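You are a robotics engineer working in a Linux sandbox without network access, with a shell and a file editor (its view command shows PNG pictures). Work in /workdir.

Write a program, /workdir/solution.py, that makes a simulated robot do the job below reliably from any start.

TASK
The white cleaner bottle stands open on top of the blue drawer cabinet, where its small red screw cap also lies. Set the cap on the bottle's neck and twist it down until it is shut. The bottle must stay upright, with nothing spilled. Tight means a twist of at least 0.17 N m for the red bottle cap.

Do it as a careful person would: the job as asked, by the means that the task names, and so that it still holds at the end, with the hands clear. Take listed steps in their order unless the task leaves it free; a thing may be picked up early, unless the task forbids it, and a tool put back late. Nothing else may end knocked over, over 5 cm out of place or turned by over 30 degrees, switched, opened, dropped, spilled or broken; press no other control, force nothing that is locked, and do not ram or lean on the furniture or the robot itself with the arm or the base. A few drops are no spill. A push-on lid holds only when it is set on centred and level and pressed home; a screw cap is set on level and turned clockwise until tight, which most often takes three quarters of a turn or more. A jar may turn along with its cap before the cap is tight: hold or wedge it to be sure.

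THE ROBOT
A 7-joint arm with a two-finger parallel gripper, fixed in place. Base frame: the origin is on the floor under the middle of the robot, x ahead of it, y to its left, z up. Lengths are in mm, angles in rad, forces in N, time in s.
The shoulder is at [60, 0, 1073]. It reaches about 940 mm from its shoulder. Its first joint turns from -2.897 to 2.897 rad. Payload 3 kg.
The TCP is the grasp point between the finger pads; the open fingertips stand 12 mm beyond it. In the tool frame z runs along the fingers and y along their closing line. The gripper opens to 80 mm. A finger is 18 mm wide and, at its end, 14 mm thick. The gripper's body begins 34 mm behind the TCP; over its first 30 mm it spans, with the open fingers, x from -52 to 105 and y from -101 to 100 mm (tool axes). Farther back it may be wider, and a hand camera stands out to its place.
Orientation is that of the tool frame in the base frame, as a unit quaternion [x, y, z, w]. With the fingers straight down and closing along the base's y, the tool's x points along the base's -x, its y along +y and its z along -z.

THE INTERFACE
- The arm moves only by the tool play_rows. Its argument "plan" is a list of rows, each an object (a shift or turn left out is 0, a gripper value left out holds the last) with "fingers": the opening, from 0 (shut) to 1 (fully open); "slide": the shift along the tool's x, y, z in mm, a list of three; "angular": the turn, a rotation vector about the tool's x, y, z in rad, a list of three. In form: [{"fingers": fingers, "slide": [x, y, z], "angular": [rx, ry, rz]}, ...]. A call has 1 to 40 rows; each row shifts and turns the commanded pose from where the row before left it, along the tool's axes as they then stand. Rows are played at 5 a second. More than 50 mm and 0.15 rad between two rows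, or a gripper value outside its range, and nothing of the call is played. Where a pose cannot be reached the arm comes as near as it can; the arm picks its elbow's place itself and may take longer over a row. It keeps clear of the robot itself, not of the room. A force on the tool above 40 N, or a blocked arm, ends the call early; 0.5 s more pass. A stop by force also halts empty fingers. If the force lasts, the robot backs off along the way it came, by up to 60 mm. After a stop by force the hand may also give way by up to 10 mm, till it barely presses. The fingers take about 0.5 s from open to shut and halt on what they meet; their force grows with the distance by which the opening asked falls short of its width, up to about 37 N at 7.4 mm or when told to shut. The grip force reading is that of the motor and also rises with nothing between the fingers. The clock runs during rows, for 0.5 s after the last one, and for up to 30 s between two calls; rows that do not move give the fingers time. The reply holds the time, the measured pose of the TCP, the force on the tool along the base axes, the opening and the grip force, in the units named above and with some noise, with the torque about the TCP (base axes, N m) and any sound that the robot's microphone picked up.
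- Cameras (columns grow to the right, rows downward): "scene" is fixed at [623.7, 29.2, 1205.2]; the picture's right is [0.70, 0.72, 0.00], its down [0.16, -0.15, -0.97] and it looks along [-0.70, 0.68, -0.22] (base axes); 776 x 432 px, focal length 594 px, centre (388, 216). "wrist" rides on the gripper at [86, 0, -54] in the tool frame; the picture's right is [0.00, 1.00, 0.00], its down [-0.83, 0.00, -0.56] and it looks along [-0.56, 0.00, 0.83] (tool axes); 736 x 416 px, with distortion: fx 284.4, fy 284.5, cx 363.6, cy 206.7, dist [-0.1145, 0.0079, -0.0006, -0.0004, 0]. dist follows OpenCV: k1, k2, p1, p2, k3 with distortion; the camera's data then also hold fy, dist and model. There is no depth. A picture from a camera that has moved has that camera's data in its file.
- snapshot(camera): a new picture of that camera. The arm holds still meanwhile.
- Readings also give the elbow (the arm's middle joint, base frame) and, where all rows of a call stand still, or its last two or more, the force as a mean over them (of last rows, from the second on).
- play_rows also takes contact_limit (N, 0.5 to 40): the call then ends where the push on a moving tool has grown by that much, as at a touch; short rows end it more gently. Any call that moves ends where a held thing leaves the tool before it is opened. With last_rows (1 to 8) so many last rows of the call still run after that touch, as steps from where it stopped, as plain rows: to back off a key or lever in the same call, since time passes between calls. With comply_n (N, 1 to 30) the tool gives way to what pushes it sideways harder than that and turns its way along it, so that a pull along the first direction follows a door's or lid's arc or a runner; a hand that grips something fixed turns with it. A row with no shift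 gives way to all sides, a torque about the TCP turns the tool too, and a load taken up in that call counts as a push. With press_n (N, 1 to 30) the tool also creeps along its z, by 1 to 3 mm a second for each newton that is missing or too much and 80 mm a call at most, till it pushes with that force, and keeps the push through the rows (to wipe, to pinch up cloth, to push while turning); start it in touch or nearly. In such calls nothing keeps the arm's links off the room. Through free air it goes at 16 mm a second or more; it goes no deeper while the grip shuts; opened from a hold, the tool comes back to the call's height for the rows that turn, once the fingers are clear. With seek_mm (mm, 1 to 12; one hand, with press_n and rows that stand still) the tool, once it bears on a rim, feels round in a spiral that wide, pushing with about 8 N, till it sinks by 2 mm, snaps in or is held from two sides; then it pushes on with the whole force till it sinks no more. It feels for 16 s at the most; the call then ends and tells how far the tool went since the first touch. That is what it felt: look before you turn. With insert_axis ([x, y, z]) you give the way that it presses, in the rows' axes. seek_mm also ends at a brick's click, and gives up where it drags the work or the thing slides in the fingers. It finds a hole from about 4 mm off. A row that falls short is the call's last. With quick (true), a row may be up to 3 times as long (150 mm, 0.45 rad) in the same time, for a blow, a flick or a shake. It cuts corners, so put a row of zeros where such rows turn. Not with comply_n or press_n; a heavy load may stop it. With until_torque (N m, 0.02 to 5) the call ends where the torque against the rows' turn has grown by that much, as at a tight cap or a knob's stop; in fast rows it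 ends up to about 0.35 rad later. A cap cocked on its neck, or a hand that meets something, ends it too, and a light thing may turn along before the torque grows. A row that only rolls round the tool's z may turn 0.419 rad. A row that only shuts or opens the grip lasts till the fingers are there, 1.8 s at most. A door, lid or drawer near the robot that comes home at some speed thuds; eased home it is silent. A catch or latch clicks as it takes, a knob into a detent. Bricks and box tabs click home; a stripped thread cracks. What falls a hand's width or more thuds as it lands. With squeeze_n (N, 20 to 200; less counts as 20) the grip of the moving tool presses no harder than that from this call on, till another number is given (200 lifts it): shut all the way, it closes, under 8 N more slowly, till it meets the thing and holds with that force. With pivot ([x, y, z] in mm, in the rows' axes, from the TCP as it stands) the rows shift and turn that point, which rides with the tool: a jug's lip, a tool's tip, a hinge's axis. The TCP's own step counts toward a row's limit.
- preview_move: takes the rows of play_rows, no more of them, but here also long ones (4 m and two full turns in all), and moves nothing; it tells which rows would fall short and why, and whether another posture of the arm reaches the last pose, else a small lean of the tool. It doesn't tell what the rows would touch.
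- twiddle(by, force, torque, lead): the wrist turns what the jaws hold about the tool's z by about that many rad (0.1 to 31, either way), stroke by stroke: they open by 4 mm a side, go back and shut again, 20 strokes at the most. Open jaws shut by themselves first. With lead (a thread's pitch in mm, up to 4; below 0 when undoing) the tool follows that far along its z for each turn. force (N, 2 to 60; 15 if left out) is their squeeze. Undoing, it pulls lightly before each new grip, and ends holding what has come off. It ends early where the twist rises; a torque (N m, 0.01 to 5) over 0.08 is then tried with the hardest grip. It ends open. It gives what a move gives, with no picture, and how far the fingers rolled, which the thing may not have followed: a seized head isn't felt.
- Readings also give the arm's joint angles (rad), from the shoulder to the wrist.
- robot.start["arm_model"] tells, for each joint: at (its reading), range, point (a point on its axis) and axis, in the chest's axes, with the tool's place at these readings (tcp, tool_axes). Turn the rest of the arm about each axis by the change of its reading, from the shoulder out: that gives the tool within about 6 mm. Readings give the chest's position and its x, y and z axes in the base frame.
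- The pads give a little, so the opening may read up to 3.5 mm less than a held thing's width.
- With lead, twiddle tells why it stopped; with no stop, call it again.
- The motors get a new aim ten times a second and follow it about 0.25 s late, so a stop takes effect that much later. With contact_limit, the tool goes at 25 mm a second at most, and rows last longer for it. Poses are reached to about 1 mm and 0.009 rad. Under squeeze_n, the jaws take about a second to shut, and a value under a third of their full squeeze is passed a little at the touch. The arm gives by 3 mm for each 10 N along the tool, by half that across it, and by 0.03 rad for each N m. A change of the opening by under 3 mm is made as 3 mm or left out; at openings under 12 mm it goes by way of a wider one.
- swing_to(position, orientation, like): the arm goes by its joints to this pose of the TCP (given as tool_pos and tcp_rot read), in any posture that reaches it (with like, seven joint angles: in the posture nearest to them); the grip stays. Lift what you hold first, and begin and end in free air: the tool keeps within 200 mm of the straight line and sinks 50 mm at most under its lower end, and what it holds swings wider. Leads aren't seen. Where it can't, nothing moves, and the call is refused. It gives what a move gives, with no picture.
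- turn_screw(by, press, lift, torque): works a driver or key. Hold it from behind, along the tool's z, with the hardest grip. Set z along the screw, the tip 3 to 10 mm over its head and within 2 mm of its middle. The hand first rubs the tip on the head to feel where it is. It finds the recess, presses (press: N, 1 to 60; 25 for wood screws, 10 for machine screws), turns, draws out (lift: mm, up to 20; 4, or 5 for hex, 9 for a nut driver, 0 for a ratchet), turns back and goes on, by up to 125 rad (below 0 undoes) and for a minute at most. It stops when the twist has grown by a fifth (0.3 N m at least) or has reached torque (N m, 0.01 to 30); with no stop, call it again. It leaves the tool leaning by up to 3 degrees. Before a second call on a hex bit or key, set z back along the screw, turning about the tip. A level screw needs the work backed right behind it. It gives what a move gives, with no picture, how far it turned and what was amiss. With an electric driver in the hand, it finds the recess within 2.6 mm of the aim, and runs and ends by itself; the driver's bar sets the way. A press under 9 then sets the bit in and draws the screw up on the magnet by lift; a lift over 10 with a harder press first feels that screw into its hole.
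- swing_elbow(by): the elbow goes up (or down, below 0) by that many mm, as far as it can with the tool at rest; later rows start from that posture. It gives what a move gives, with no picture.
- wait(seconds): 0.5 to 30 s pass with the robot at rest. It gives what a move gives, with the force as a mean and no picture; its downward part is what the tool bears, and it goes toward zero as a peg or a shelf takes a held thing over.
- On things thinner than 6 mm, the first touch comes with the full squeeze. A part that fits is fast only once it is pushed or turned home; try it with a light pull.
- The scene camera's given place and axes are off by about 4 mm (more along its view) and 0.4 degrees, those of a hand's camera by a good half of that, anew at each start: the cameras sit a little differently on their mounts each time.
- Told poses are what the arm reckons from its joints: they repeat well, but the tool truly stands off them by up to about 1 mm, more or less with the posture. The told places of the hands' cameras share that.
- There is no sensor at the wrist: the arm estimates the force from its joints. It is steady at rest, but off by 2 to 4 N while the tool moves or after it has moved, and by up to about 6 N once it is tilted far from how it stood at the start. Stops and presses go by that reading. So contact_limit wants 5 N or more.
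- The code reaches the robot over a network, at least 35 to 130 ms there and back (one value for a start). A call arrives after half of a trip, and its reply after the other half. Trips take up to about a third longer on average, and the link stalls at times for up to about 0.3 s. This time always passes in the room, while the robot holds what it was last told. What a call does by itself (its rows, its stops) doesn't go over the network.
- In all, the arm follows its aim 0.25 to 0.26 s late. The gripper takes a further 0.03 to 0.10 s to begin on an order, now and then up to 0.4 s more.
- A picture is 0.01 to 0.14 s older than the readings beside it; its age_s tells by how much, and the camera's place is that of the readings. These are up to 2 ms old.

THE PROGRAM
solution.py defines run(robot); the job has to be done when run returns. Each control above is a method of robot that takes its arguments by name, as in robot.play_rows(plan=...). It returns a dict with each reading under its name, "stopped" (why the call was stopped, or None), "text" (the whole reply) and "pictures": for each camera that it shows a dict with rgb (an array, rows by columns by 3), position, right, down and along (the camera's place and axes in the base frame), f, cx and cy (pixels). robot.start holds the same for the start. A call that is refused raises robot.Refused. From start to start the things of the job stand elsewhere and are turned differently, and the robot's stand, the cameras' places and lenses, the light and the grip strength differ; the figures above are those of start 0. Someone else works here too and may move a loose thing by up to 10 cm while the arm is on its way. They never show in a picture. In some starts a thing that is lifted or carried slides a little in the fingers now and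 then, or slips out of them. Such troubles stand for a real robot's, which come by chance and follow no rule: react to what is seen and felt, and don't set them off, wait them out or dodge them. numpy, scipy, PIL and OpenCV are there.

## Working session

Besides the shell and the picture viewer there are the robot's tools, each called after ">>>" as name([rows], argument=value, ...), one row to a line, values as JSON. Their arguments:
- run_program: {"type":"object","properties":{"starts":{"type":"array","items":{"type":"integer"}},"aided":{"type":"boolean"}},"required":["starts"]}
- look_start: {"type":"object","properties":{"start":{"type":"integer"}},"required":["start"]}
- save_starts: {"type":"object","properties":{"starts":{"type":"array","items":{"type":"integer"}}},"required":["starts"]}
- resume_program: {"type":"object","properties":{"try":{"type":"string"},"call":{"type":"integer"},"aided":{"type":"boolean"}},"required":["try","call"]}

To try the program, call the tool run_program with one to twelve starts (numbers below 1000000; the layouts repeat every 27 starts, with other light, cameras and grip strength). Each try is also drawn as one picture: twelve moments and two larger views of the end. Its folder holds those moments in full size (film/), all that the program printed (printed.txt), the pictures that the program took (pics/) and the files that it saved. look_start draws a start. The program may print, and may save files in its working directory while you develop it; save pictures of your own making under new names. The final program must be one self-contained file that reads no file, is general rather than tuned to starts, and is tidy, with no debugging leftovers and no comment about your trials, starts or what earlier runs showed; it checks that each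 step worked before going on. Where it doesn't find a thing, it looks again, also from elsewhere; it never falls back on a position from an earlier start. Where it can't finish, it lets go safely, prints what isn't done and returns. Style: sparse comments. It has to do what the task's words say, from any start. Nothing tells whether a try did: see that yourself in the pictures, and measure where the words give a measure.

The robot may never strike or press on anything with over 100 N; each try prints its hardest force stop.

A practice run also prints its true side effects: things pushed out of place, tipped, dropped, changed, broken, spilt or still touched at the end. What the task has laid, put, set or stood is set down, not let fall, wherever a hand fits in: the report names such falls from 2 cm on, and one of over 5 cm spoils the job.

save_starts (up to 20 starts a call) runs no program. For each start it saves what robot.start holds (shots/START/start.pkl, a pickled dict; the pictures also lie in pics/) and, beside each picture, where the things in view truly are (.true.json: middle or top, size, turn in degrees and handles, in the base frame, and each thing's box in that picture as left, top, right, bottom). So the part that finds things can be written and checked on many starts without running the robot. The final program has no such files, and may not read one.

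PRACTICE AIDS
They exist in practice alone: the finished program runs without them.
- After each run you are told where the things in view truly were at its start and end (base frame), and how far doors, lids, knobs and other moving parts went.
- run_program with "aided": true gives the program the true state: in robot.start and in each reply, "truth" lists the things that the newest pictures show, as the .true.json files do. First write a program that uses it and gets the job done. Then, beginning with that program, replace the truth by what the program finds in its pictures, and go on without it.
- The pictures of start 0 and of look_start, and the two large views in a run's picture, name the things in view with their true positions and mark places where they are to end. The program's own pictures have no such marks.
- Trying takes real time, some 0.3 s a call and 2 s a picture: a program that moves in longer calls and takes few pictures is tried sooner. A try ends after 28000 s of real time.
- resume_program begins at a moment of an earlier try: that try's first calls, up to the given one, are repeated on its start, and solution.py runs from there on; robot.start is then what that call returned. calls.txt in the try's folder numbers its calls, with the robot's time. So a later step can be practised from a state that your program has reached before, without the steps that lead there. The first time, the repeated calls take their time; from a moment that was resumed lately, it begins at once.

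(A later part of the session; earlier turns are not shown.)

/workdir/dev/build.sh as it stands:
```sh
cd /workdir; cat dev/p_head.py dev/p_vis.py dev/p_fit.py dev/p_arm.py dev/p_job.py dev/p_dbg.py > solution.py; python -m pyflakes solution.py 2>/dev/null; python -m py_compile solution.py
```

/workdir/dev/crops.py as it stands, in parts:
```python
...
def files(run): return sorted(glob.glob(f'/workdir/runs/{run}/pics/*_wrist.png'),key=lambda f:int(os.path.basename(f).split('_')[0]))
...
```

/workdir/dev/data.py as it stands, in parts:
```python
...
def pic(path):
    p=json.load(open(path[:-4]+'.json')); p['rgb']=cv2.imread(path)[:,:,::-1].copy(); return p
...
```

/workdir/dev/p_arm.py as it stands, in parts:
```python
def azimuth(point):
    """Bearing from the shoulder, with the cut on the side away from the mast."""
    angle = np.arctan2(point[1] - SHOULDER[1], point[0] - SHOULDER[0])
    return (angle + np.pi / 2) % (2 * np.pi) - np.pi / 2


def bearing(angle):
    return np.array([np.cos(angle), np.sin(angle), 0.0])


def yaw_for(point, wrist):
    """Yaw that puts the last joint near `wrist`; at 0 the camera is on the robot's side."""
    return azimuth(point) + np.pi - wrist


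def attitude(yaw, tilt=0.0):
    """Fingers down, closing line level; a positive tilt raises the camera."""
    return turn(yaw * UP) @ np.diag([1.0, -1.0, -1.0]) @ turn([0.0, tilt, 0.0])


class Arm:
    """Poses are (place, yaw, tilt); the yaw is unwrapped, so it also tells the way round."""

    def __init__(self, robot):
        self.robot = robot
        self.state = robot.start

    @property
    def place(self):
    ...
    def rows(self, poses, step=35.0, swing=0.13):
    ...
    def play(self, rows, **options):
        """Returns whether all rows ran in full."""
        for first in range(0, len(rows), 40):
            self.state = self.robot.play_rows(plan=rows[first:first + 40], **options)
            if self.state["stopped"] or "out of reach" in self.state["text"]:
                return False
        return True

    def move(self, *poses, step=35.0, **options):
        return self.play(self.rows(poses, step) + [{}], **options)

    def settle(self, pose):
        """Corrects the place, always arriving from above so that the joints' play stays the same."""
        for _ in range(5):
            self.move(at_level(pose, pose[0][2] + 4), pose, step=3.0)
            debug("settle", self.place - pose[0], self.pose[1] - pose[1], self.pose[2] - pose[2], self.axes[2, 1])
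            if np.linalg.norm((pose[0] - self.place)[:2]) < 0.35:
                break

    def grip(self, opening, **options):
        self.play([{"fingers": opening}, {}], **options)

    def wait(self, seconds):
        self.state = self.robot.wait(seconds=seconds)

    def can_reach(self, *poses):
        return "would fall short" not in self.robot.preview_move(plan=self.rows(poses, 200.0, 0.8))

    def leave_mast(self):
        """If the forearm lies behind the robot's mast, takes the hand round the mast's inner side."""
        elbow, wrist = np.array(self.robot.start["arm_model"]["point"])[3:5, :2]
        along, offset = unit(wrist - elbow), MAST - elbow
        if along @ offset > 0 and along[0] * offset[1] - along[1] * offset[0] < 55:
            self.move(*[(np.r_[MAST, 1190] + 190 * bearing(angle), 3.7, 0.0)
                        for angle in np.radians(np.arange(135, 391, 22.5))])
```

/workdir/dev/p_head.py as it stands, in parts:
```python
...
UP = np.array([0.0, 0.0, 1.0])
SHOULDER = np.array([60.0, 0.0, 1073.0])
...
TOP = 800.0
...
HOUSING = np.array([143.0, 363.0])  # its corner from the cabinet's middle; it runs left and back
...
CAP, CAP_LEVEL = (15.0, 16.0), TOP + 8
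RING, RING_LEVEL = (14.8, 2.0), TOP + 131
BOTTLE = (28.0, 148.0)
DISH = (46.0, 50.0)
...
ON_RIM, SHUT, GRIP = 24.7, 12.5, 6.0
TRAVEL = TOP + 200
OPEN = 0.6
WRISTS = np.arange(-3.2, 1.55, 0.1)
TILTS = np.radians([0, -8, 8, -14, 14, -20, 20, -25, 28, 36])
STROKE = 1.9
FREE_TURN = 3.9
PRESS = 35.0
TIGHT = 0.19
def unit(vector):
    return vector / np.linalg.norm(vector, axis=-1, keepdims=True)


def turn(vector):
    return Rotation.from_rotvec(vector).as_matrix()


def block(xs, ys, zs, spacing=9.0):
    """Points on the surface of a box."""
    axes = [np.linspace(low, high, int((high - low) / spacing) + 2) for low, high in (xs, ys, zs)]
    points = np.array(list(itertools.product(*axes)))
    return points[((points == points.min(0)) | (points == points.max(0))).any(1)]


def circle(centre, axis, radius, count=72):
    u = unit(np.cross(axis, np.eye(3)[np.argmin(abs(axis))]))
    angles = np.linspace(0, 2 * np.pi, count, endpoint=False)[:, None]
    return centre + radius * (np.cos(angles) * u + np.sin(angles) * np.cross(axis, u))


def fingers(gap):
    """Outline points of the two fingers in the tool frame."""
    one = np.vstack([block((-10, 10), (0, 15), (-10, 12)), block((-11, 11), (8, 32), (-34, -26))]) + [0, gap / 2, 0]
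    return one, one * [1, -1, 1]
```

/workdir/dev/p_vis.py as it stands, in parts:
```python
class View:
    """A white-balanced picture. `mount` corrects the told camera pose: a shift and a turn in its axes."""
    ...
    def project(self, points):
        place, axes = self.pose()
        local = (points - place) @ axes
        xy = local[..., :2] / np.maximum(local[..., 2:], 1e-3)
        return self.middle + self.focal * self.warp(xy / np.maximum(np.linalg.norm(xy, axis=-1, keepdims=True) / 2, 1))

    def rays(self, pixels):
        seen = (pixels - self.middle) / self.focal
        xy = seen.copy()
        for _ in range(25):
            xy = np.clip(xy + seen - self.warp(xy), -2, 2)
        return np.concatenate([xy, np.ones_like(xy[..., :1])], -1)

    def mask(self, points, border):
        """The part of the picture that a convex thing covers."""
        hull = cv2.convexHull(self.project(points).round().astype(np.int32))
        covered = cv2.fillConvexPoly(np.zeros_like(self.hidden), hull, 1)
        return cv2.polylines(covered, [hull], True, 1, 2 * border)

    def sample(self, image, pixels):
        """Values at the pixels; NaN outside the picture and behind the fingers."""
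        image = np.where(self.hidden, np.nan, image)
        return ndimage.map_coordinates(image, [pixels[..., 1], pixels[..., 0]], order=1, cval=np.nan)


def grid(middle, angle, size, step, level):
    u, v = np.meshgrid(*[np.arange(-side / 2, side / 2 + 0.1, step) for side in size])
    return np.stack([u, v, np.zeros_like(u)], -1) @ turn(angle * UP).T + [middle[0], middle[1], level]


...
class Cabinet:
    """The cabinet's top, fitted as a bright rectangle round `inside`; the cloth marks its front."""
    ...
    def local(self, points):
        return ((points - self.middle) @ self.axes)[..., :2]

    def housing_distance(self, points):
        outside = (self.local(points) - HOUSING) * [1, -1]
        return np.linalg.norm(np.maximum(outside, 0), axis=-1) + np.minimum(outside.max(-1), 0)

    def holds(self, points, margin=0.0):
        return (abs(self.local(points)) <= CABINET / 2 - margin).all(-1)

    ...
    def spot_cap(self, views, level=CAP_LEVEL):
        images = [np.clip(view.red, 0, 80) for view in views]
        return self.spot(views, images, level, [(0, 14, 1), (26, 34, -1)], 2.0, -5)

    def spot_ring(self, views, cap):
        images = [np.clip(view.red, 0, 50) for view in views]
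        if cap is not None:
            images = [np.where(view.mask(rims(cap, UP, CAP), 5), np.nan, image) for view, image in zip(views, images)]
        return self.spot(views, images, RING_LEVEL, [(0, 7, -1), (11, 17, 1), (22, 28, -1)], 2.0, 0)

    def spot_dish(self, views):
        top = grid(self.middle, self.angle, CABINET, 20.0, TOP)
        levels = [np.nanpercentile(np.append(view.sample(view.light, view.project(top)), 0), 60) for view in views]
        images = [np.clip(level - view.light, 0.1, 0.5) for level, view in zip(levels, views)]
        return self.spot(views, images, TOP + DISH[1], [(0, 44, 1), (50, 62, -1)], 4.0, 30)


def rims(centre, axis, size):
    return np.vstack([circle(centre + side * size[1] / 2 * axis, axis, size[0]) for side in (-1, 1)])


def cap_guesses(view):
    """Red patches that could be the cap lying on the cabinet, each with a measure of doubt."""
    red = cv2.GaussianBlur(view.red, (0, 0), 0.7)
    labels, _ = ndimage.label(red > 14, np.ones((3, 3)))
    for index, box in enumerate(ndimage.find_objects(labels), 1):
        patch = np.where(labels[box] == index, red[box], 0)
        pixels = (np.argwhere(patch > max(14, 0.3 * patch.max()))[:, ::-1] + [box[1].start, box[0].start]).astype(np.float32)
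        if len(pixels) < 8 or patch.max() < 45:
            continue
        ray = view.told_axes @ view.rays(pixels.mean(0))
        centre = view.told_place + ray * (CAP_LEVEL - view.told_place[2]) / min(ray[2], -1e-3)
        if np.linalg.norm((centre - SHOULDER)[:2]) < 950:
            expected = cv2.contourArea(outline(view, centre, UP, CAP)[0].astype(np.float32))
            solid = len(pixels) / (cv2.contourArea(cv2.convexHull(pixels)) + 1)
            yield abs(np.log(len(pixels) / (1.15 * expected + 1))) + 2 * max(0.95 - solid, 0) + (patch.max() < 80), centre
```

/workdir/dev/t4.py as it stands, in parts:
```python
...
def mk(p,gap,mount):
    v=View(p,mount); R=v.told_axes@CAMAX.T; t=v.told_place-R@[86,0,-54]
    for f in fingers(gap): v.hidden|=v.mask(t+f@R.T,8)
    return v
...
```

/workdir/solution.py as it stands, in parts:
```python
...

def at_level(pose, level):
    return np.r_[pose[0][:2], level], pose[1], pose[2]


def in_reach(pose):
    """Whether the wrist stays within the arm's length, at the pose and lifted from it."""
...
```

```bash
cd /workdir && cat > dev/p_fit.py <<'EOF'


def outline(view, centre, axis, size, count=72):
    """Pixels along a cylinder's outline, their outward normals, and how far each faces its foot."""
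    hull = cv2.convexHull(view.project(rims(centre, axis, size)).astype(np.float32))[:, 0].astype(float)
    hull = np.vstack([hull, hull[:1]])
    length = np.r_[0, np.cumsum(np.linalg.norm(np.diff(hull, axis=0), axis=1))]
    at = np.linspace(0, length[-1], count, endpoint=False)
    points = np.column_stack([np.interp(at, length, hull[:, i]) for i in (0, 1)])
    along = np.roll(points, -1, 0) - np.roll(points, 1, 0) + 1e-9
    normals = unit(np.column_stack([along[:, 1], -along[:, 0]]))
    normals *= 1 if np.sum(normals * (points - points.mean(0))) > 0 else -1
    return points, normals, normals @ unit(view.project(centre - axis) - view.project(centre) + 1e-9)


def best_shift(view, points, normals, reach):
    """The shift that lays an outline on the border of a red patch."""
    shifts = np.mgrid[-reach:reach + 1, -reach:reach + 1].reshape(2, -1).T
    inner, outer = (view.sample(np.clip(view.red, 0, 60), points + side * normals + shifts[:, None])
                    for side in (-1.5, 1.5))
    return shifts[np.nansum(inner - outer, 1).argmax()]


def red_edges(view, points, normals, reach):
    """Normals, in camera axes, of the planes that touch a red patch near the given outline."""
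    steps = np.arange(-reach - 2, reach + 2.01, 0.25)
    profile = view.sample(view.red, points[:, None] + steps[:, None] * normals[:, None])
    fall = -4 * ndimage.gaussian_filter1d(np.nan_to_num(profile), 3.0, axis=1, order=1)
    fall[:, :8] = fall[:, -8:] = 0
    peak, strength = fall.argmax(1), fall.max(1)
    weight = np.clip(fall - strength[:, None] / 2, 0, None) * (abs(np.arange(len(steps)) - peak[:, None]) <= 8)
    found = points + normals * ((weight * steps).sum(1) / (weight.sum(1) + 1e-9))[:, None]
    good = (strength > 4) & np.isfinite(profile).all(1) & (abs(steps[peak]) < reach)
    found, normals = found[good], normals[good]
    planes = unit(np.cross(view.rays(found + normals[:, ::-1] * [-1, 1]), view.rays(found)))
    return planes * np.sign(np.sum(planes * view.rays(found + 3 * normals), 1))[:, None]


def misfit(view, planes, centre, axis, size, border=None, mount=None):
    """How far a cylinder sticks out beyond each plane, less the even border that blur adds."""
    place, axes = view.pose(mount)
    normals = planes @ axes.T
    lean = np.minimum(abs(normals @ axis), 1)
    offsets = normals @ (centre - place) + size[0] * np.sqrt(1 - lean ** 2) + size[1] / 2 * lean
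    return offsets - (offsets.mean() if border is None else border)


Fit = collections.namedtuple("Fit", "centre axis planes border error")


def trace(view, centre, axis, size, shifts, turns=(), reach=12, facing=(-1.1, 1.1), border=None, limit=1.0):
    """Fits a red cylinder's outline, or returns None. `shifts` and `turns` are its likely departures."""
    shifts, turns = np.reshape(shifts, (-1, 3)), np.reshape(turns, (-1, 3))

    def model(values):
        return centre + values[:len(shifts)] @ shifts, turn(values[len(shifts):] @ turns) @ axis

    values = np.zeros(len(shifts) + len(turns))
    for width in (4.0, 3.0, 2.5):
        points, normals, faces = outline(view, *model(values), size)
        used = (faces > facing[0]) & (faces < facing[1])
        points, normals = points[used], normals[used]
        planes = red_edges(view, points + best_shift(view, points, normals, reach), normals, width)
        if len(planes) < max(0.3 * len(points), 8):
            return None
        values = least_squares(lambda v: np.r_[misfit(view, planes, *model(v), size, border), 0.4 * v],
                               values, loss="soft_l1", f_scale=0.2).x
        reach = 0
    offsets = misfit(view, planes, *model(values), size, 0.0)
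    pixel = np.linalg.norm(model(values)[0] - view.told_place) / view.focal[0]
    error = np.percentile(abs(offsets - offsets.mean()), 75) / pixel + max(abs(offsets.mean()) / pixel - 2, 0)
    return Fit(*model(values), planes, offsets.mean(), error) if error < limit else None


def trace_resting(view, centre, axis, size, **options):
    """Fits a cylinder that stands, or lies on its side, at a known level."""
    if size == RING:
        options["facing"] = (-0.15, 1.1)
    return trace(view, centre, axis, size, 50 * np.eye(3)[:2], [] if axis[2] else UP, **options)


def resting_level(axis):
    return TOP + CAP[0] * np.linalg.norm(axis[:2]) + CAP[1] / 2 * abs(axis[2])


def trace_loose_cap(view, guess, hint):
    """Fits the cap however it lies; of its two ends, the one towards `hint` is taken as its top."""
    fits = [trace_resting(view, np.r_[guess[:2], CAP_LEVEL], UP, CAP)]
    if not fits[0] or fits[0].error > 0.3:
        fits += [trace_resting(view, np.r_[guess[:2], TOP + CAP[0]], bearing(angle), CAP)
                 for angle in np.arange(0, np.pi, 0.4)]
    fit = min(filter(None, fits), key=lambda fit: fit.error + 0.15 * (not fit.axis[2]), default=None)
    return fit and fit._replace(axis=-fit.axis if fit.axis @ hint < -0.5 else fit.axis)


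def top_end(view, centre, axis):
    """The cap's axis, pointing to its closed end; the open end looks dark inside a bright rim."""
    sight = view.told_place - centre
    near = axis * np.sign(axis @ sight)
    size = view.focal[0] * CAP[0] * (near @ sight) / (sight @ sight)
    inside, rim = (view.sample(view.red, view.project(circle(centre + CAP[1] / 2 * near, near, radius)))
                   for radius in (8.0, 13.8))
    debug("hollow", size, near, np.nanmedian(inside / np.maximum(rim, 10)))
    if size < 7 or np.isnan(inside + rim).mean() > 0.6:
        return axis
    return -near if np.nanmedian(inside / np.maximum(rim, 10)) < 0.85 else near


class Thing:
    """The cap or the bottle's ring in one resting place, with the outlines seen of it there."""

    def __init__(self, size, level, centre, axis):
        self.size, self.level, self.centre, self.axis = size, level, centre, axis
        self.sightings = []


def adjust(mount, things):
    """Refines the hand camera's mount and the places of the things from all their outlines."""
    def residuals(values):
        parts = [values[:3] / 2.5, values[3:6] / 0.005]
        for thing, centre in zip(things, values[6:].reshape(-1, 3)):
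            parts.append([centre[2] - thing.level])
            for view, fit in thing.sightings:
                noise = 0.0015 * np.linalg.norm(thing.centre - view.told_place)
                offsets = misfit(view, fit.planes, centre, fit.axis, thing.size, mount=values[:6])
                parts.append(np.arcsinh(offsets / noise) * np.sqrt(8 / len(offsets)))
        return np.concatenate(parts)

    values = least_squares(residuals, np.concatenate([mount] + [thing.centre for thing in things]),
                           x_scale="jac", max_nfev=25).x
    mount[:] = values[:6]
    for thing, centre in zip(things, values[6:].reshape(-1, 3)):
        thing.centre = centre
EOF
cat > dev/p_job.py <<'EOF'


def hand_points(gap):
    parts = [*fingers(gap),
             block((-23, 23), (-102, 102), (-85, -34), 14), block((-33, 33), (-102, 108), (-104, -80), 14),
             block((-53, -22), (-23, 23), (-86, -43), 12),
             block((70, 108), (-22, 22), (-88, -46), 12), block((25, 75), (-12, 12), (-105, -70), 14)]
    parts += [circle(np.array([0, 0, -z]), UP, 50 if z < 150 else 66, 20) for z in range(100, 301, 25)]
    parts += [circle(np.array([-42, -42, -z]), UP, 32, 14) for z in (105, 130, 155)]
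    return np.vstack(parts)


HAND = hand_points(80 * OPEN)


def lowest(tilt):
    """The lowest level of the TCP at which the hand stays clear of the cabinet."""
    return TOP + (np.where(HAND[:, 2] < -20, 5.0, 1.7) - HAND @ attitude(0.0, tilt)[2]).max()


def wrist_joint(pose):
    """Roughly where the joint behind the hand is, and its axis."""
    along = attitude(*pose[1:])[:, 2]
    flange = pose[0] - 207 * along
    axis = unit(np.cross(along, SHOULDER - flange))
    return flange + 88 * np.cross(axis, along), axis


def cylinder_distance(points, centre, radius, top):
    aside, above = np.linalg.norm(points[:, :2] - centre[:2], axis=1) - radius, points[:, 2] - top
    return (np.hypot(np.maximum(aside, 0), np.maximum(above, 0)) + np.minimum(np.maximum(aside, above), 0)).min()


def in_reach(pose):
    """Whether the wrist stays within the arm's length, at the pose and lifted from it."""
    return all(np.linalg.norm(wrist_joint(at_level(pose, level))[0] - SHOULDER) < 700 for level in (pose[0][2], TRAVEL))


def lean(axis, yaw):
    """How far the hand has to tilt to stand an axis upright."""
    return np.arctan2(axis @ bearing(yaw), axis[2])


class Unfinished(Exception):
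    pass


class Job:
    def __init__(self, robot):
        self.robot, self.arm = robot, Arm(robot)
        self.mount = np.zeros(6)
        self.views, self.things = [], []
        self.cabinet = self.cap = self.ring = self.dish = None
        self.held = None  # the cap's middle in the tool frame
        self.level_tilt = 0.0  # the tool's tilt that holds it upright
        self.border = self.free_load = 0.0
        self.on_bottle = False

    # Looking

    def snapshot(self):
        view = View(self.robot.snapshot(camera="wrist")["pictures"]["wrist"], self.mount)
        for finger in fingers(self.arm.state["finger_gap"]):
            view.hidden |= view.mask(self.arm.place + finger @ self.arm.axes.T, 8)
        return view

    def note(self, view, fit, thing, size, level, tolerance):
        """Adds a sighting to `thing`, or starts a new one if it lies elsewhere now."""
        debug("note", size, fit.centre, fit.axis, len(fit.planes), fit.border, fit.error, thing and thing.centre)
        tolerance += np.linalg.norm(fit.centre - view.told_place) / 100
        if thing is None or np.linalg.norm(fit.centre - thing.centre) > tolerance or abs(fit.axis @ thing.axis) < 0.9:
            debug("NEW THING", size, fit.centre, fit.axis, fit.error, thing and thing.centre)
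            thing = Thing(size, level, fit.centre, fit.axis)
        if not thing.sightings:
            self.things.append(thing)
        thing.sightings.append((view, fit))
        return thing

    def look_for_cap(self, view, tolerance):
        self.views.append(view)
        guess, score = self.cabinet.spot_cap([view])
        fit = self.cap and trace_resting(view, self.cap.centre, self.cap.axis, CAP)
        if not fit and score > 35:
            fit = trace_loose_cap(view, guess, self.cap.axis if self.cap else UP)
        if fit:
            self.cap = self.note(view, fit, self.cap, CAP, resting_level(fit.axis), tolerance)
            self.cap.axis = top_end(view, fit.centre, fit.axis)
        return bool(fit)

    def look_for_ring(self, view, tolerance):
        cover = self.cap and self.cap.centre if self.held is None else self.cap_centre()
        guess, score = self.cabinet.spot_ring([view], cover)
        fit = score > 7 and self.ring and trace_resting(view, self.ring.centre, UP, RING)
        if not fit and score > 7:
            fit = trace_resting(view, guess, UP, RING)
        if fit:
            self.ring = self.note(view, fit, self.ring, RING, RING_LEVEL, tolerance)
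        return bool(fit)

    def look(self, view=None, tolerance=3.0):
        """Updates the cap on the cabinet and the bottle; returns which of the two were seen."""
        view = view or self.snapshot()
        seen = self.held is None and self.look_for_cap(view, tolerance), self.look_for_ring(view, tolerance)
        adjust(self.mount, self.things)
        debug("look", self.mount, self.cap and self.cap.centre, self.ring and self.ring.centre)
        return seen

    def find_cabinet(self):
        guesses = [guess for picture in self.robot.start["pictures"].values()
                   for guess in cap_guesses(View(picture, np.zeros(6)))]
        angles = [azimuth(centre) for _, centre in sorted(guesses, key=lambda guess: guess[0])[:2]]
        angles += [min(azimuth(self.arm.place), 1.5) - offset for offset in (0.0, 0.6)]
        self.arm.leave_mast()
        for angle in angles:
            place = np.r_[SHOULDER[:2], 1200] + 380 * bearing(angle)
            pose = (place, self.arm.pose[1], 0.0)
            if not (self.arm.can_reach(pose) and self.arm.move(pose)):
                continue
            views = []
            for wrist in (0.7, 0.0, -0.7):
                self.arm.move((place, yaw_for(place, wrist), 0.0))
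                views.append(self.snapshot())
            cabinet = Cabinet(views, place + 270 * bearing(angle))
            if cabinet.score > 0.6:
                self.cabinet = cabinet
                for view in views:
                    self.look(view, tolerance=12.0)
                return
        raise Unfinished("the cabinet was not found")

    def stand_over(self, point, level, wrist):
        place = self.open_spot(point, level)
        self.travel((place, yaw_for(place, wrist), 0.0))

    def search(self, found):
        """Looks down on the cabinet from further places until `found` holds."""
        for offset in [(0, 100), (-150, 150), (150, 150), (0, -100), (0, 250), (-150, -100), (150, -100)]:
            for wrist in (0.9, -0.9):
                if found():
                    return True
                self.stand_over(self.cabinet.middle + self.cabinet.axes @ [*offset, 0], 1090, wrist)
                self.look(tolerance=12.0)
        return found()

    def calibrate(self):
        """Views the bottle's ring from three sides, which tells how the camera sits on the hand."""
        if not self.search(lambda: self.ring is not None):
            raise Unfinished("the bottle was not found")
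        sightings = []
        for wrist in (-1.0, 0.0, 1.0, 0.4, -0.6, -1.6, -0.2):
            self.stand_over(self.ring.centre, 1025, wrist)
            if self.look(tolerance=12.0)[1]:
                sightings.append(self.ring)
            if sightings.count(self.ring) >= 3:
                return
        raise Unfinished("the bottle's neck could not be made out")

    def find_ring(self):
        old, count = self.ring, len(self.ring.sightings)
        if not self.search(lambda: self.ring is not old or len(old.sightings) > count):
            raise Unfinished("the bottle was lost from view")

    def find_dish(self):
        centre, score = self.cabinet.spot_dish(self.views[-5:])
        debug("dish", centre, score)
        self.dish = centre if score > 0.06 else None

    # Moving about

    def open_spot(self, point, level):
        """The nearest place where the upright hand can turn freely."""
        place = np.r_[point[:2], level]
        place -= max(self.cabinet.local(place)[1] - HOUSING[1] + 135, 0) * self.cabinet.axes[:, 1]
        return place - max(np.linalg.norm((place - SHOULDER)[:2]) - 745, 0) * bearing(azimuth(place))

    def way(self, pose):
        """Waypoints to a pose above the things, turning the hand only where it has room."""
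        place, yaw, tilt = self.arm.pose
        place[2] = max(place[2], TRAVEL)
        if abs(pose[1] - yaw) + abs(pose[2] - tilt) < 0.15 and np.linalg.norm((pose[0] - place)[:2]) < 20:
            return [pose]
        return [(self.open_spot(place, place[2]), yaw, 0.0), (self.open_spot(pose[0], pose[0][2]), pose[1], 0.0), pose]

    def rise(self):
        return self.arm.place[2] > TRAVEL - 3 or self.arm.move(at_level(self.arm.pose, TRAVEL), step=20.0)

    def travel(self, pose):
        return self.rise() and self.arm.move(*self.way(pose), step=35.0 if self.held is None else 20.0)

    def clearance(self, pose):
        """The least distance of hand and wrist to the housing and, on a straight way down, to the things."""
        joint, axis = wrist_joint(pose)
        wrist = np.vstack([circle(joint + side * axis, axis, 55, 16) for side in range(-90, 91, 30)])
        points = np.vstack([pose[0] + HAND @ attitude(*pose[1:]).T, wrist])
        distances = [self.cabinet.housing_distance(points).min(), wrist[:, 2].min() - TOP - 30]
        if pose[0][2] < RING_LEVEL:
            distances += [cylinder_distance(points, self.ring.centre, BOTTLE[0], TOP + 124),
                          cylinder_distance(points, self.ring.centre, RING[0], TOP + BOTTLE[1])]
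            if self.dish is not None:
                distances.append(cylinder_distance(points, self.dish, DISH[0] + 4, TOP + DISH[1]))
        return min(distances)

    def first_reachable(self, options):
        """The cheapest of the (cost, pose) options that the arm can get to."""
        for cost, pose in sorted(options, key=lambda option: option[0])[:25]:
            debug("option", cost, pose, self.clearance(pose))
            if self.arm.can_reach(*self.way(at_level(pose, TRAVEL)), pose):
                return pose
        return None

    def stroke(self, tilt):
        """The yaw from which the hand can turn clockwise on the bottle, and how far."""
        place = self.ring.centre + (SHUT + GRIP) * UP
        poses = [(place, yaw, tilt) for yaw in yaw_for(place, WRISTS)]
        labels, count = ndimage.label([in_reach(pose) and self.clearance(pose) > 12 for pose in poses])
        if not count:
            return None, 0.0
        free = WRISTS[labels == np.bincount(labels)[1:].argmax() + 1]
        first = np.clip(-STROKE / 2 - 0.2, free[0], max(free[-1] - STROKE, free[0]))
        return yaw_for(place, first), min(free[-1] - first, STROKE)

    def tilt_costs(self):
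        spans = {tilt: self.stroke(tilt)[1] for tilt in TILTS}
        return {tilt: 25 * abs(tilt) + 15 * max(1.3 - span, 0) for tilt, span in spans.items() if span > 0.3}

    # Fetching the cap

    def upright_grasps(self):
        """Grasps whose tilt also suits the turning on the bottle, each with its cost."""
        for tilt, cost in self.tilt_costs().items():
            place = np.r_[self.cap.centre[:2], max(CAP_LEVEL + GRIP, lowest(tilt))]
            for yaw in yaw_for(place, WRISTS):
                yield cost, (place, yaw, tilt)

    def righting_grasps(self):
        """Grasps of a fallen cap, costed by how far from upright it would be once the hand has tilted."""
        centre, axis = self.cap.centre, self.cap.axis
        yaws = yaw_for(centre, WRISTS)
        if not axis[2]:
            heading = np.arctan2(axis[1], axis[0]) + np.pi * np.arange(-1, 5)
            yaws = heading[(heading > yaws.min()) & (heading < yaws.max())]
        for yaw, tilt in itertools.product(yaws, np.r_[TILTS, TILT_RANGE[0], 0.78]):
            place = centre - 7.5 * attitude(yaw, tilt)[:, 2]
            gain = TILT_RANGE[1] - tilt if axis[2] or lean(axis, yaw) > 0 else tilt - TILT_RANGE[0]
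            yield -(60 if axis[2] else 20) * gain, (np.r_[place[:2], max(place[2], lowest(tilt))], yaw, tilt)

    def plan_grasp(self):
        options = []
        for cost, pose in self.upright_grasps() if self.cap.axis[2] > 0 else self.righting_grasps():
            room = self.clearance(pose) if in_reach(pose) else 0
            bottle_unseen = (self.ring.centre - pose[0]) @ bearing(pose[1]) > 40
            if room > 3:
                options.append((cost + 200 / min(room, 25) + abs(pose[1] - yaw_for(pose[0], -0.4)) + 3 * bottle_unseen, pose))
        return self.first_reachable(options)

    def pick(self):
        """One go at grasping the cap; gives up early if something does not lie as it was planned for."""
        if not self.search(lambda: self.cap is not None):
            raise Unfinished("the cap was not found on the cabinet")
        self.find_dish()
        self.rise()
        cap, axis, ring, pose = self.cap, self.cap.axis, self.ring, self.plan_grasp()
        if pose is None:
            raise Unfinished("there is no room to grasp the cap")
        offset, level = pose[0] - cap.centre, pose[0][2]
        self.travel(at_level(pose, TRAVEL))
        self.arm.grip(OPEN)
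        for height in (45.0, 0.0, None):
            if not self.look()[0]:
                self.cap = None
            if self.arm.place[2] > RING_LEVEL:
                self.find_dish()
                level += 2.5 * on_cloth(self.views[-1], cap.centre)
            if self.cap is not cap or cap.axis @ axis < 0.98 or self.ring is not ring or self.clearance(pose) < 1:
                return False
            if height is None:
                return self.close_on_cap()
            if not self.arm.move(at_level((cap.centre + offset, *pose[1:]), level + height), step=5.0, contact_limit=8):
                return False

    def close_on_cap(self):
        """Shuts the fingers; the pictures before and after tell how the cap shifted as they did."""
        before, cap, self.cap = self.views[-1], self.cap, None
        self.arm.grip(0.0, squeeze_n=20)
        after = self.snapshot()
        before.hidden |= after.hidden
        still = trace(before, cap.centre, cap.axis, CAP, UP, reach=0, limit=1.5)
        shifted = still and trace(after, cap.centre, cap.axis, CAP, 2 * np.eye(3), border=still.border, limit=1.5)
        debug("held", (cap.centre - self.arm.place) @ self.arm.axes, still and still.border, shifted and (shifted.centre - cap.centre, shifted.error), self.arm.state["finger_gap"])
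        if not (shifted and self.arm.holding):
            self.arm.grip(OPEN)
            return False
        self.border = still.border
        self.hold(shifted.centre, cap.axis)
        return True

    def hold(self, centre, axis):
        place, yaw, tilt = self.arm.pose
        self.held = (centre - place) @ self.arm.axes
        self.level_tilt = tilt + (np.pi if axis[2] < -0.9 else lean(axis, yaw))

    def cap_centre(self):
        return self.arm.place + self.arm.axes @ self.held

    def cap_axis(self):
        return self.arm.axes @ attitude(0.0, self.level_tilt)[2]

    def cap_pose(self, centre, yaw, tilt=None):
        """The pose that holds the cap at `centre`, upright unless another tilt is given."""
        tilt = self.level_tilt if tilt is None else tilt
        return centre - attitude(yaw, tilt) @ self.held, yaw, tilt

    def check_hold(self, view):
        """Follows any sliding in the fingers; returns whether the cap is still well held."""
        centre, axis, across = self.cap_centre(), self.cap_axis(), self.arm.axes[:, 1]
        fit = self.arm.holding and trace(view, centre, axis, CAP, [4 * axis, across], 0.1 * across,
                                         reach=26, border=self.border, limit=1.5)
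        debug("hold", fit and ((fit.centre - centre) @ self.arm.axes, np.cross(axis, fit.axis) @ across, fit.error, len(fit.planes)), self.arm.state["finger_gap"])
        if not fit:
            return False
        if fit.axis @ axis < np.cos(0.06):
            debug("SWING")
            self.hold(fit.centre, fit.axis)
        elif np.linalg.norm(fit.centre - centre) > 0.8:
            debug("SLIP")
            self.hold(fit.centre, axis)
        return True

    def put_down(self):
        """Sets a held cap back on the cabinet, as nearly upright as the hand can tilt, and opens."""
        if self.arm.holding:
            self.rise()
            tilt = np.clip(self.level_tilt, *TILT_RANGE)
            level = resting_level(turn([0, self.level_tilt - tilt, 0]) @ UP)
            options = []
            for x, y in itertools.product(range(-140, 141, 70), (70, 130, 190)):
                spot = np.r_[(self.cabinet.middle + self.cabinet.axes @ [x, y, 0])[:2], level]
                for yaw in yaw_for(spot, WRISTS[2:-2:3]):
                    pose = self.cap_pose(spot, yaw, tilt)
                    pose = at_level(pose, max(pose[0][2], lowest(tilt)))
                    poses = [pose, (pose[0], yaw, TILT_RANGE[0])]
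                    room = min(map(self.clearance, poses)) if all(map(in_reach, poses)) else 0
                    if room > 10:
                        options.append((abs(yaw - yaw_for(spot, -0.8)) + abs(x) / 100 - min(room, 60) / 5, pose))
            pose = self.first_reachable(options)
            if pose is None:
                raise Unfinished("there is no room to put the cap down")
            if self.travel(at_level(pose, TRAVEL)) and self.arm.move(at_level(pose, pose[0][2] + 25), step=5.0, contact_limit=8):
                self.arm.move(at_level(pose, max(pose[0][2] - 5, lowest(tilt) - 1)), step=2.0, contact_limit=6)
                axis = self.cap_axis()
                axis = UP * np.sign(axis[2]) if abs(axis[2]) > 0.6 else unit(axis * [1, 1, 0])
                level = resting_level(axis)
                self.cap = Thing(CAP, level, np.r_[self.cap_centre()[:2], level], axis)
                debug("put", self.cap_centre(), self.cap_axis(), self.arm.state["stopped"])
        self.arm.grip(OPEN)
        self.arm.wait(1.0)
        self.held = None
        self.rise()

    # Setting it on the neck

    def hover(self):
        """Brings the cap down to just above the neck, watching both; returns the yaw, or None."""
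        for _ in range(6):
            ring, (yaw, _) = self.ring, self.stroke(self.level_tilt)
            if yaw is None:
                return None
            self.travel(at_level(self.cap_pose(ring.centre, yaw), TRAVEL))
            for height in (18.0, 6.0, None):
                view = self.snapshot()
                if not self.check_hold(view):
                    return None
                if not self.look(view)[1]:
                    self.find_ring()
                    break
                if self.ring is not ring:
                    break
                if height is None:
                    return yaw
                self.arm.move(self.cap_pose(ring.centre + (ON_RIM + height) * UP, yaw), step=10.0)
        return None

    def touch_down(self, target, yaw):
        """Lowers the cap till it bears; returns its height over the ring."""
        self.arm.settle(self.cap_pose(target + (ON_RIM + 4) * UP, yaw))
        self.free_load = self.arm.load
        for _ in range(3):
            self.arm.move(self.cap_pose(target + (SHUT - 3) * UP, yaw), step=2.0, contact_limit=6)
            height = self.cap_centre()[2] - target[2]
            debug("touch", target - self.ring.centre, self.cap_centre() - self.ring.centre, self.arm.state["wrist_force"], self.arm.state["stopped"])
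            if height < ON_RIM + 1:
                break
        return height

    def seat(self):
        """Lowers the cap on the neck; where it lands on the rim, it is lifted and tried close by."""
        yaw = self.hover()
        if yaw is None:
            return False
        ring = self.ring
        offsets = grid((0, 0), yaw, (8, 4), 0.25, 0).reshape(-1, 3)
        odds = np.exp(-np.linalg.norm(offsets @ turn(yaw * UP) * [1, 2, 0], axis=1))
        for _ in range(12):
            self.touch_down(ring.centre + offsets[odds.argmax()], yaw)
            view = self.snapshot()
            if not self.check_hold(view):
                return False
            if self.cap_centre()[2] < ring.centre[2] + SHUT + 6:
                return True
            if not self.look(view)[1] or self.ring is not ring:
                return False
            # On the rim the cap's level is known, so the picture gives its place exactly.
            fit = trace_resting(view, np.r_[self.cap_centre()[:2], ring.centre[2] + ON_RIM], UP, CAP)
            debug("on rim", fit and (fit.centre - self.cap_centre(), fit.centre - ring.centre, fit.error, fit.border))
            if fit and np.linalg.norm(fit.centre - self.cap_centre()) < 6:
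                self.hold(fit.centre, self.cap_axis())
                self.border = fit.border
            missed = np.linalg.norm((self.cap_centre() - ring.centre - offsets)[:, :2], axis=1)
            odds *= 1 - 0.9 * np.exp(-(missed / 0.9) ** 4)
            self.arm.move(at_level(self.arm.pose, self.arm.place[2] + 5), step=3.0)
        return False

    # Screwing it down

    def twist(self, angle, rows, push=0.0, **options):
        """Turns the cap clockwise while going down by `push`, keeping it on the bottle's axis."""
        start, yaw = self.cap_centre(), self.arm.pose[1]
        shift = np.r_[(self.ring.centre - start)[:2] * 0.7, -push]
        poses = [self.cap_pose(start + part * shift, yaw - part * angle) for part in np.arange(1, rows + 1) / rows]
        if "press_n" in options:
            options["insert_axis"] = (-self.arm.axes[2]).tolist()
        done = self.arm.play([dict(row, fingers=0.0) for row in self.arm.rows(poses)], squeeze_n=200, **options)
        debug("twist", round(angle, 2), round(push, 1), options.get("press_n"), self.cap_centre() - self.ring.centre, self.cap_axis()[:2], self.arm.state["wrist_force"], self.arm.state["wrist_torque"], self.arm.state["finger_gap"], self.arm.state["finger_force"], self.arm.state["stopped"])
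        return done

    def bear_down(self, angle):
        """Twists while pressing the bottle on the cabinet so that it holds, and returns the twist.

        The torque reading has an offset, so the twist is taken as what fades while the hand rests.
        """
        if self.arm.load < 25:
            self.twist(0.0, 8, press_n=28)
        for part in (0.0, 0.3, 0.35, 0.35):
            push = np.clip(0.4 * (PRESS - np.linalg.norm(self.arm.state["wrist_force"])), -2.0, 2.0)
            if not self.twist(part * angle, 5, push):
                return 0.0
        strained = self.arm.state["wrist_torque"][2]
        self.arm.wait(7.0)
        self.arm.wait(1.0)
        debug("gauge", strained - self.arm.state["wrist_torque"][2], self.arm.state["wrist_force"])
        return strained - self.arm.state["wrist_torque"][2]

    def release(self):
        """Takes the press off, without lifting the bottle, and opens the fingers."""
        for _ in range(3):
            load = self.arm.load - self.free_load
            if load > 6:
                self.twist(0.0, 4, -0.4 * (load - 3))
        self.arm.grip(OPEN)
        self.held = None

    def inspect(self):
        """Finds the capped bottle again; returns the cap's height over the ring, or None."""
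        view = self.snapshot()
        middle = self.ring.centre + (SHUT + 7) / 2 * UP
        for guess in (middle, self.cabinet.spot_cap([view], middle[2])[0]):
            both = trace_resting(view, guess, UP, (CAP[0], SHUT + 9), reach=20, limit=2.0)
            ring = both and trace_resting(view, np.r_[both.centre[:2], self.ring.centre[2]], UP, RING, reach=0)
            cap = ring and trace(view, ring.centre + SHUT * UP, UP, CAP, 10 * UP,
                                 reach=5, facing=(-1.1, -0.4), border=self.border, limit=1.5)
            debug("inspect", both and both.error, ring and (ring.centre - self.ring.centre, ring.error), cap and (cap.centre[2] - ring.centre[2], cap.error))
            if cap:
                self.ring.centre = ring.centre
                return cap.centre[2] - ring.centre[2]
        return None

    def find_capped(self):
        height = self.inspect()
        for wrist in (0.0, -1.0, 1.0):
            if height is None:
                self.stand_over(self.ring.centre, 1040, wrist)
                height = self.inspect()
        if height is None:
            raise Unfinished("the cap was not seen on the bottle")
        return height

    def over_cap(self):
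        """Brings the open hand to the start of a stroke, above the cap; returns the stroke's length."""
        costs = self.tilt_costs()
        if not costs:
            raise Unfinished("there is no room to turn the cap")
        tilt = min(costs, key=costs.get)
        yaw, span = self.stroke(tilt)
        pose = (self.ring.centre + (SHUT + GRIP + 27) * UP, yaw, tilt)
        if abs(tilt - self.arm.pose[2]) > 0.05 or np.linalg.norm((pose[0] - self.arm.place)[:2]) > 15:
            self.travel(at_level(pose, TRAVEL))
        self.arm.move(at_level(self.arm.pose, pose[0][2]), pose, step=15.0)
        return span

    def regrip(self):
        """Takes hold of the cap again at the start of a stroke; returns the stroke's length."""
        for _ in range(4):
            span = self.over_cap()
            height = self.find_capped()
            if np.linalg.norm((self.ring.centre - self.arm.place)[:2]) < 10:
                break
        else:
            raise Unfinished("the bottle does not stay in place")
        _, yaw, tilt = self.arm.pose
        centre = self.ring.centre + np.clip(height, SHUT, SHUT + 3) * UP
        pose = (centre + (GRIP + 4 * abs(tilt)) * UP, yaw, tilt)
        if self.arm.move(at_level(pose, pose[0][2] + 20), pose, step=5.0, contact_limit=8):
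            self.arm.settle(pose)
            self.free_load = self.arm.load
            self.arm.grip(0.0, squeeze_n=20)
        if not self.arm.holding:
            raise Unfinished("the cap could not be gripped on the bottle")
        self.hold(centre, UP)
        self.held[1] = 0.0
        return span

    def tighten(self):
        """Turns in strokes until the twist has twice been felt to be tight."""
        span = self.stroke(self.level_tilt)[1]
        turned = torque = tight = 0
        self.twist(0.0, 5, press_n=10)
        while tight < 2:
            if turned > 18:
                raise Unfinished("the cap is on the bottle but did not come tight")
            if span < 0.25 or self.cap_centre()[2] < self.ring.centre[2] + SHUT - 4.5:
                self.release()
                span = self.regrip()
            step = min(span, 0.3 if torque > 0.12 else span / max(round(span / 0.6), 1))
            span, turned = span - step, turned + step
            if turned < FREE_TURN:
                self.twist(step, 8, press_n=18)
            else:
                torque = self.bear_down(step)
                tight += torque >= TIGHT
        self.release()

    def do(self):
        self.find_cabinet()
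        self.calibrate()
        for _ in range(25):
            if not self.pick():
                self.rise()
            elif self.cap_axis()[2] > 0.9 and self.seat():
                break
            else:
                self.put_down()
        else:
            raise Unfinished("the cap could not be set on the bottle")
        self.on_bottle = True
        self.tighten()
        self.arm.move(at_level(self.arm.pose, self.arm.place[2] + 25), step=10.0)
        if self.find_capped() > SHUT + 2:
            raise Unfinished("the cap turned tight but does not look fully down")

    def let_go(self):
        if self.held is not None:
            self.release() if self.on_bottle else self.put_down()
        if self.cabinet is not None:
            self.travel((self.open_spot(self.arm.place, 1120), self.arm.pose[1], 0.0))


def run(robot):
    job = Job(robot)
    try:
        job.do()
        print("The cap is on the bottle and tight.")
    except (Unfinished, robot.Refused) as trouble:
        print("Not done:", trouble)
    try:
        job.let_go()
    except (Unfinished, robot.Refused) as trouble:
        print("The hand could not be taken clear:", trouble)
EOF
python - <<'EOF'
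h=open('dev/p_head.py').read()
h=h.replace("STROKE = 1.9","TILT_RANGE = np.radians([-28, 50])\nSTROKE = 1.9")
h=h.replace('''def block(''','''def bearing(angle):
    return np.array([np.cos(angle), np.sin(angle), 0.0])


def block(''')
open('dev/p_head.py','w').write(h)
a=open('dev/p_arm.py').read()
a=a.replace('''def bearing(angle):
    return np.array([np.cos(angle), np.sin(angle), 0.0])


''','').replace('''class Arm:''','''def at_level(pose, level):
    return np.r_[pose[0][:2], level], pose[1], pose[2]


class Arm:''')
open('dev/p_arm.py','w').write(a)
v=open('dev/p_vis.py').read()
v=v.replace('''def cap_guesses(''','''def on_cloth(view, point):
    around = view.project(circle(np.r_[point[:2], TOP], UP, 26.0))
    return (view.sample(view.blue, around) > 40).mean() > 0.1


def cap_guesses(''')
open('dev/p_vis.py','w').write(v)
EOF
sh dev/build.sh; cat > dev/t6.py <<'EOF'
import sys; sys.path.insert(0,'/workdir/dev')
from crops import *
def debug(*a): 
    if a[0]=='hollow': print('   ',round(a[1],1),round(a[3],2),end='')
import t4; t4.debug=debug
import re
for run,idx in (('021_start24',[4,5,6,7,8,9,11,13,14,15,16,19,20,21,22]),('021_start12',range(1,10)),('021_start26',range(1,10)),('021_start17',range(1,10)),('020_start6',range(1,10)),('019_start0',range(1,10))):
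    L=[l for l in open(f'runs/{run}/debug.txt') if l.startswith('PIC')]; fs=files(run)
    M=np.array(eval(re.findall(r'\[.*?\]',[l for l in open(f'runs/{run}/debug.txt') if l.startswith('look')][7])[0]))
    for i in idx:
        m=re.search(r'red bot \((.*?)\) (\d+)',L[i-1])
        if not m: continue
        c=np.array(m.group(1).split(),float); v=mk(pic(fs[i]),48,M)
        f=trace_loose_cap(v,c,UP)
        print(run,i,m.group(2),f and (f.centre.round(1),f.axis.round(2),round(f.error,2)),end='')
        if f: print('  ->',top_end(v,f.centre,f.axis),end='')
        print()
EOF
python dev/t6.py; python - <<'EOF'
import os; os.chdir('/tmp')
import sys; sys.path.insert(0,'/workdir')
import solution as S, numpy as np
print([(d,round(S.lowest(np.radians(d))-800,1)) for d in (-32,-30,-28,-25,-14,0,20,36,45,48,50,52,55)])
EOF
```

```text
021_start24 4 0 (array([308.6, 633. , 808. ]), array([0., 0., 1.]), np.float64(0.15))    7.2 1.15  -> [0. 0. 1.]
021_start24 5 0 (array([308.7, 633.7, 808. ]), array([0., 0., 1.]), np.float64(0.21))    7.2 1.1  -> [0. 0. 1.]
021_start24 6 0 (array([308.4, 633.7, 808. ]), array([0., 0., 1.]), np.float64(0.13))    8.9 1.38  -> [0. 0. 1.]
021_start24 7 0 (array([309. , 633.6, 808. ]), array([0., 0., 1.]), np.float64(0.29))    15.5 1.4  -> [0. 0. 1.]
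021_start24 8 0 (array([309.2, 633.8, 808. ]), array([0., 0., 1.]), np.float64(0.29))    24.5 1.28  -> [0. 0. 1.]
021_start24 9 0 (array([309.7, 634. , 808. ]), array([0., 0., 1.]), np.float64(0.42))    23.4 1.48  -> [0. 0. 1.]
021_start24 11 172 (array([258.3, 563.8, 808. ]), array([0., 0., 1.]), np.float64(0.42))    13.3 0.76  -> [-0. -0. -1.]
021_start24 13 180 (array([236.4, 554.4, 808. ]), array([0., 0., 1.]), np.float64(0.46))    10.4 0.76  -> [-0. -0. -1.]
021_start24 14 180 (array([236.9, 554.9, 808. ]), array([0., 0., 1.]), np.float64(0.62))    14.9 0.78  -> [-0. -0. -1.]
021_start24 15 180 (array([237.5, 554.1, 808. ]), array([0., 0., 1.]), np.float64(0.24))    26.3 0.56  -> [-0. -0. -1.]
021_start24 16 180 (array([237.7, 554. , 808. ]), array([0., 0., 1.]), np.float64(0.19))    32.4 0.69  -> [-0. -0. -1.]
021_start12 4 0 (array([410.1, 665.2, 808. ]), array([0., 0., 1.]), np.float64(0.13))    6.9 nan  -> [0. 0. 1.]
021_start12 5 0 (array([409.1, 665.7, 808. ]), array([0., 0., 1.]), np.float64(0.2))    7.0 1.09  -> [0. 0. 1.]
021_start12 6 0 (array([409.7, 665.5, 808. ]), array([0., 0., 1.]), np.float64(0.15))    8.7 1.41  -> [0. 0. 1.]
021_start12 7 0 (array([410. , 665.4, 808. ]), array([0., 0., 1.]), np.float64(0.21))    16.0 1.28  -> [0. 0. 1.]
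021_start12 8 0 (array([410.3, 665.2, 808. ]), array([0., 0., 1.]), np.float64(0.31))    21.9 1.16  -> [0. 0. 1.]
021_start12 9 0 (array([410.6, 665.4, 808. ]), array([0., 0., 1.]), np.float64(0.36))    16.0 1.39  -> [0. 0. 1.]
021_start26 4 0 (array([196.9, 720.4, 808. ]), array([0., 0., 1.]), np.float64(0.22))    14.5 1.3  -> [0. 0. 1.]
021_start26 5 0 (array([196.6, 720.4, 808. ]), array([0., 0., 1.]), np.float64(0.2))    14.6 1.33  -> [0. 0. 1.]
021_start26 6 0 (array([196.7, 720.7, 808. ]), array([0., 0., 1.]), np.float64(0.29))    14.5 1.29  -> [0. 0. 1.]
021_start26 7 0 (array([197. , 720.1, 808. ]), array([0., 0., 1.]), np.float64(0.13))    16.4 1.23  -> [0. 0. 1.]
021_start26 8 0 (array([196.9, 719.8, 808. ]), array([0., 0., 1.]), np.float64(0.47))    20.8 1.16  -> [0. 0. 1.]
021_start26 9 0 (array([197. , 718.8, 808. ]), array([0., 0., 1.]), np.float64(0.5))    12.1 1.97  -> [0. 0. 1.]
021_start17 4 0 (array([203.9, 669.6, 808. ]), array([0., 0., 1.]), np.float64(0.08))    15.7 1.28  -> [0. 0. 1.]
021_start17 5 0 (array([204.2, 669.7, 808. ]), array([0., 0., 1.]), np.float64(0.3))    14.3 1.3  -> [0. 0. 1.]
021_start17 6 0 (array([203.9, 669.5, 808. ]), array([0., 0., 1.]), np.float64(0.15))    12.7 1.53  -> [0. 0. 1.]
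021_start17 7 0 (array([204.3, 669.5, 808. ]), array([0., 0., 1.]), np.float64(0.19))    16.7 1.2  -> [0. 0. 1.]
021_start17 8 0 (array([204.9, 669.5, 808. ]), array([0., 0., 1.]), np.float64(0.39))    19.3 1.39  -> [0. 0. 1.]
021_start17 9 0 (array([205.4, 669.2, 808. ]), array([0., 0., 1.]), np.float64(0.22))    8.6 2.22  -> [0. 0. 1.]
020_start6 4 0 (array([ 98.5, 788.2, 808. ]), array([0., 0., 1.]), np.float64(0.12))    14.2 1.31  -> [0. 0. 1.]
020_start6 5 0 (array([ 98.5, 788.1, 808. ]), array([0., 0., 1.]), np.float64(0.21))    12.0 1.38  -> [0. 0. 1.]
020_start6 6 0 (array([ 98.7, 788.2, 808. ]), array([0., 0., 1.]), np.float64(0.23))    11.1 1.44  -> [0. 0. 1.]
020_start6 7 0 (array([ 98.6, 788.3, 808. ]), array([0., 0., 1.]), np.float64(0.2))    16.4 1.25  -> [0. 0. 1.]
020_start6 8 0 (array([ 98.7, 787.9, 808. ]), array([0., 0., 1.]), np.float64(0.46))    20.5 1.29  -> [0. 0. 1.]
020_start6 9 0 (array([ 98.6, 787.5, 808. ]), array([0., 0., 1.]), np.float64(0.4))    11.8 1.64  -> [0. 0. 1.]
019_start0 4 0 (array([259.5, 671.3, 808. ]), array([0., 0., 1.]), np.float64(0.1))    11.3 1.43  -> [0. 0. 1.]
019_start0 5 0 (array([260.3, 671.1, 808. ]), array([0., 0., 1.]), np.float64(0.19))    8.5 1.45  -> [0. 0. 1.]
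019_start0 6 0 (array([260.5, 671.1, 808. ]), array([0., 0., 1.]), np.float64(0.24))    7.3 1.57  -> [0. 0. 1.]
019_start0 7 0 (array([260.3, 671.1, 808. ]), array([0., 0., 1.]), np.float64(0.26))    15.5 1.36  -> [0. 0. 1.]
019_start0 8 0 (array([260.5, 671.2, 808. ]), array([0., 0., 1.]), np.float64(0.4))    24.7 1.14  -> [0. 0. 1.]
019_start0 9 0 (array([260.5, 670.8, 808. ]), array([0., 0., 1.]), np.float64(0.54))    23.6 1.18  -> [0. 0. 1.]
[(-32, np.float64(23.2)), (-30, np.float64(19.2)), (-28, np.float64(17.0)), (-25, np.float64(16.8)), (-14, np.float64(15.8)), (0, np.float64(13.7)), (20, np.float64(16.4)), (36, np.float64(17.3)), (45, np.float64(17.3)), (48, np.float64(17.2)), (50, np.float64(18.0)), (52, np.float64(20.3)), (55, np.float64(23.8))]<string>:339: RuntimeWarning: All-NaN slice encountered
```

```bash
cd /workdir && python - <<'EOF'
s=open('dev/p_fit.py').read()
a=s.index('def top_end'); b=s.index('class Thing')
s=s[:a]+'''def top_end(view, centre, axis):
    """The cap's axis, pointing to its closed end; the open end looks dark inside a bright rim."""
    sight = view.told_place - centre
    near = axis * np.sign(axis @ sight)
    pixels = view.project(np.array([circle(centre + CAP[1] / 2 * near, near, radius) for radius in (8.0, 13.8)]))
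    red, light = view.sample(view.red, pixels), view.sample(view.light, pixels)
    seen = np.isfinite(red).all(0)
    debug("hollow", view.focal[0] * CAP[0] * (near @ sight) / (sight @ sight), near, seen.mean(), np.median(red[0] / red[1]), np.median(light[0] - light[1]))
    if seen.mean() < 0.4 or view.focal[0] * CAP[0] * (near @ sight) / (sight @ sight) < 8:
        return axis
    darker = (red[0] < 0.92 * red[1]) & (light[0] < light[1])
    return -near if darker[seen].mean() > 0.5 else near


'''+s[b:]
open('dev/p_fit.py','w').write(s)
EOF
cat > dev/show.sh <<'EOF'
grep -v '^note\|^look' $1/debug.txt | sed 's/stopped in row \([0-9]*\): the force on the tool changed.*got/touch@\1/; s/\.000//g; s/(steel d ([^)]*) [0-9]*)//' | cut -c1-${2:-200}
EOF
cat > dev/sum.py <<'EOF'
import sys,glob,re
for d in sorted(glob.glob(f'/workdir/runs/{sys.argv[1]}_start*'),key=lambda d:int(d.split('start')[1])):
    try: L=open(d+'/debug.txt').read().split('\n')
    except Exception: print(d,'no log'); continue
    ev=[]; last={}
    for l in L:
        if l.startswith('PIC'):
            t=l.split()[1][:-4]
            for n,k in (('cleaner','B'),('red bot','C')):
                m=re.search(n+r' \((.*?)\) (\w+)',l)
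                if m:
                    p=[float(x) for x in m.group(1).split()]
                    if k=='B' or p[2]<816:
                        if k in last and (sum((a-b)**2 for a,b in zip(p,last[k][0]))>64 or abs(int(m.group(2))-last[k][1])>30): ev.append(f'[{k}@{t}s>{p[0]:.0f},{p[1]:.0f} t{m.group(2)}]')
                        last[k]=(p,int(m.group(2)))
        elif l.startswith('held'): ev.append('G')
        elif l.startswith('put'): ev.append('P')
        elif l.startswith('NEW') and 'None' not in l: ev.append('new'+('C' if '16' in l[:28] else 'B'))
        elif l.startswith('SLIP'): ev.append('s')
        elif l.startswith('SWING'): ev.append('w')
        elif l.startswith('hold None') or l.startswith('hold False'): ev.append('LOST')
        elif l.startswith('touch'): ev.append('t%.0f'%float(re.findall(r'\[(.*?)\]',l)[1].split(',')[2]))
        elif l.startswith('gauge'): ev.append('g'+l.split()[1][:4].replace('0.','.'))
        elif l.startswith('inspect'): ev.append('|' if not l.endswith('None') else '|?')
        elif l.startswith('STOP') and 'force on the tool changed' not in l: ev.append('STOP('+l[20:90].split(']')[1][:45]+')')
    print(d.split('/')[-1][4:],' '.join(ev),open(d+'/printed.txt').read().replace('The cap is on the bottle and tight.','OK').strip()[:200])
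EOF
sh dev/build.sh
```

```text
(no output)
```

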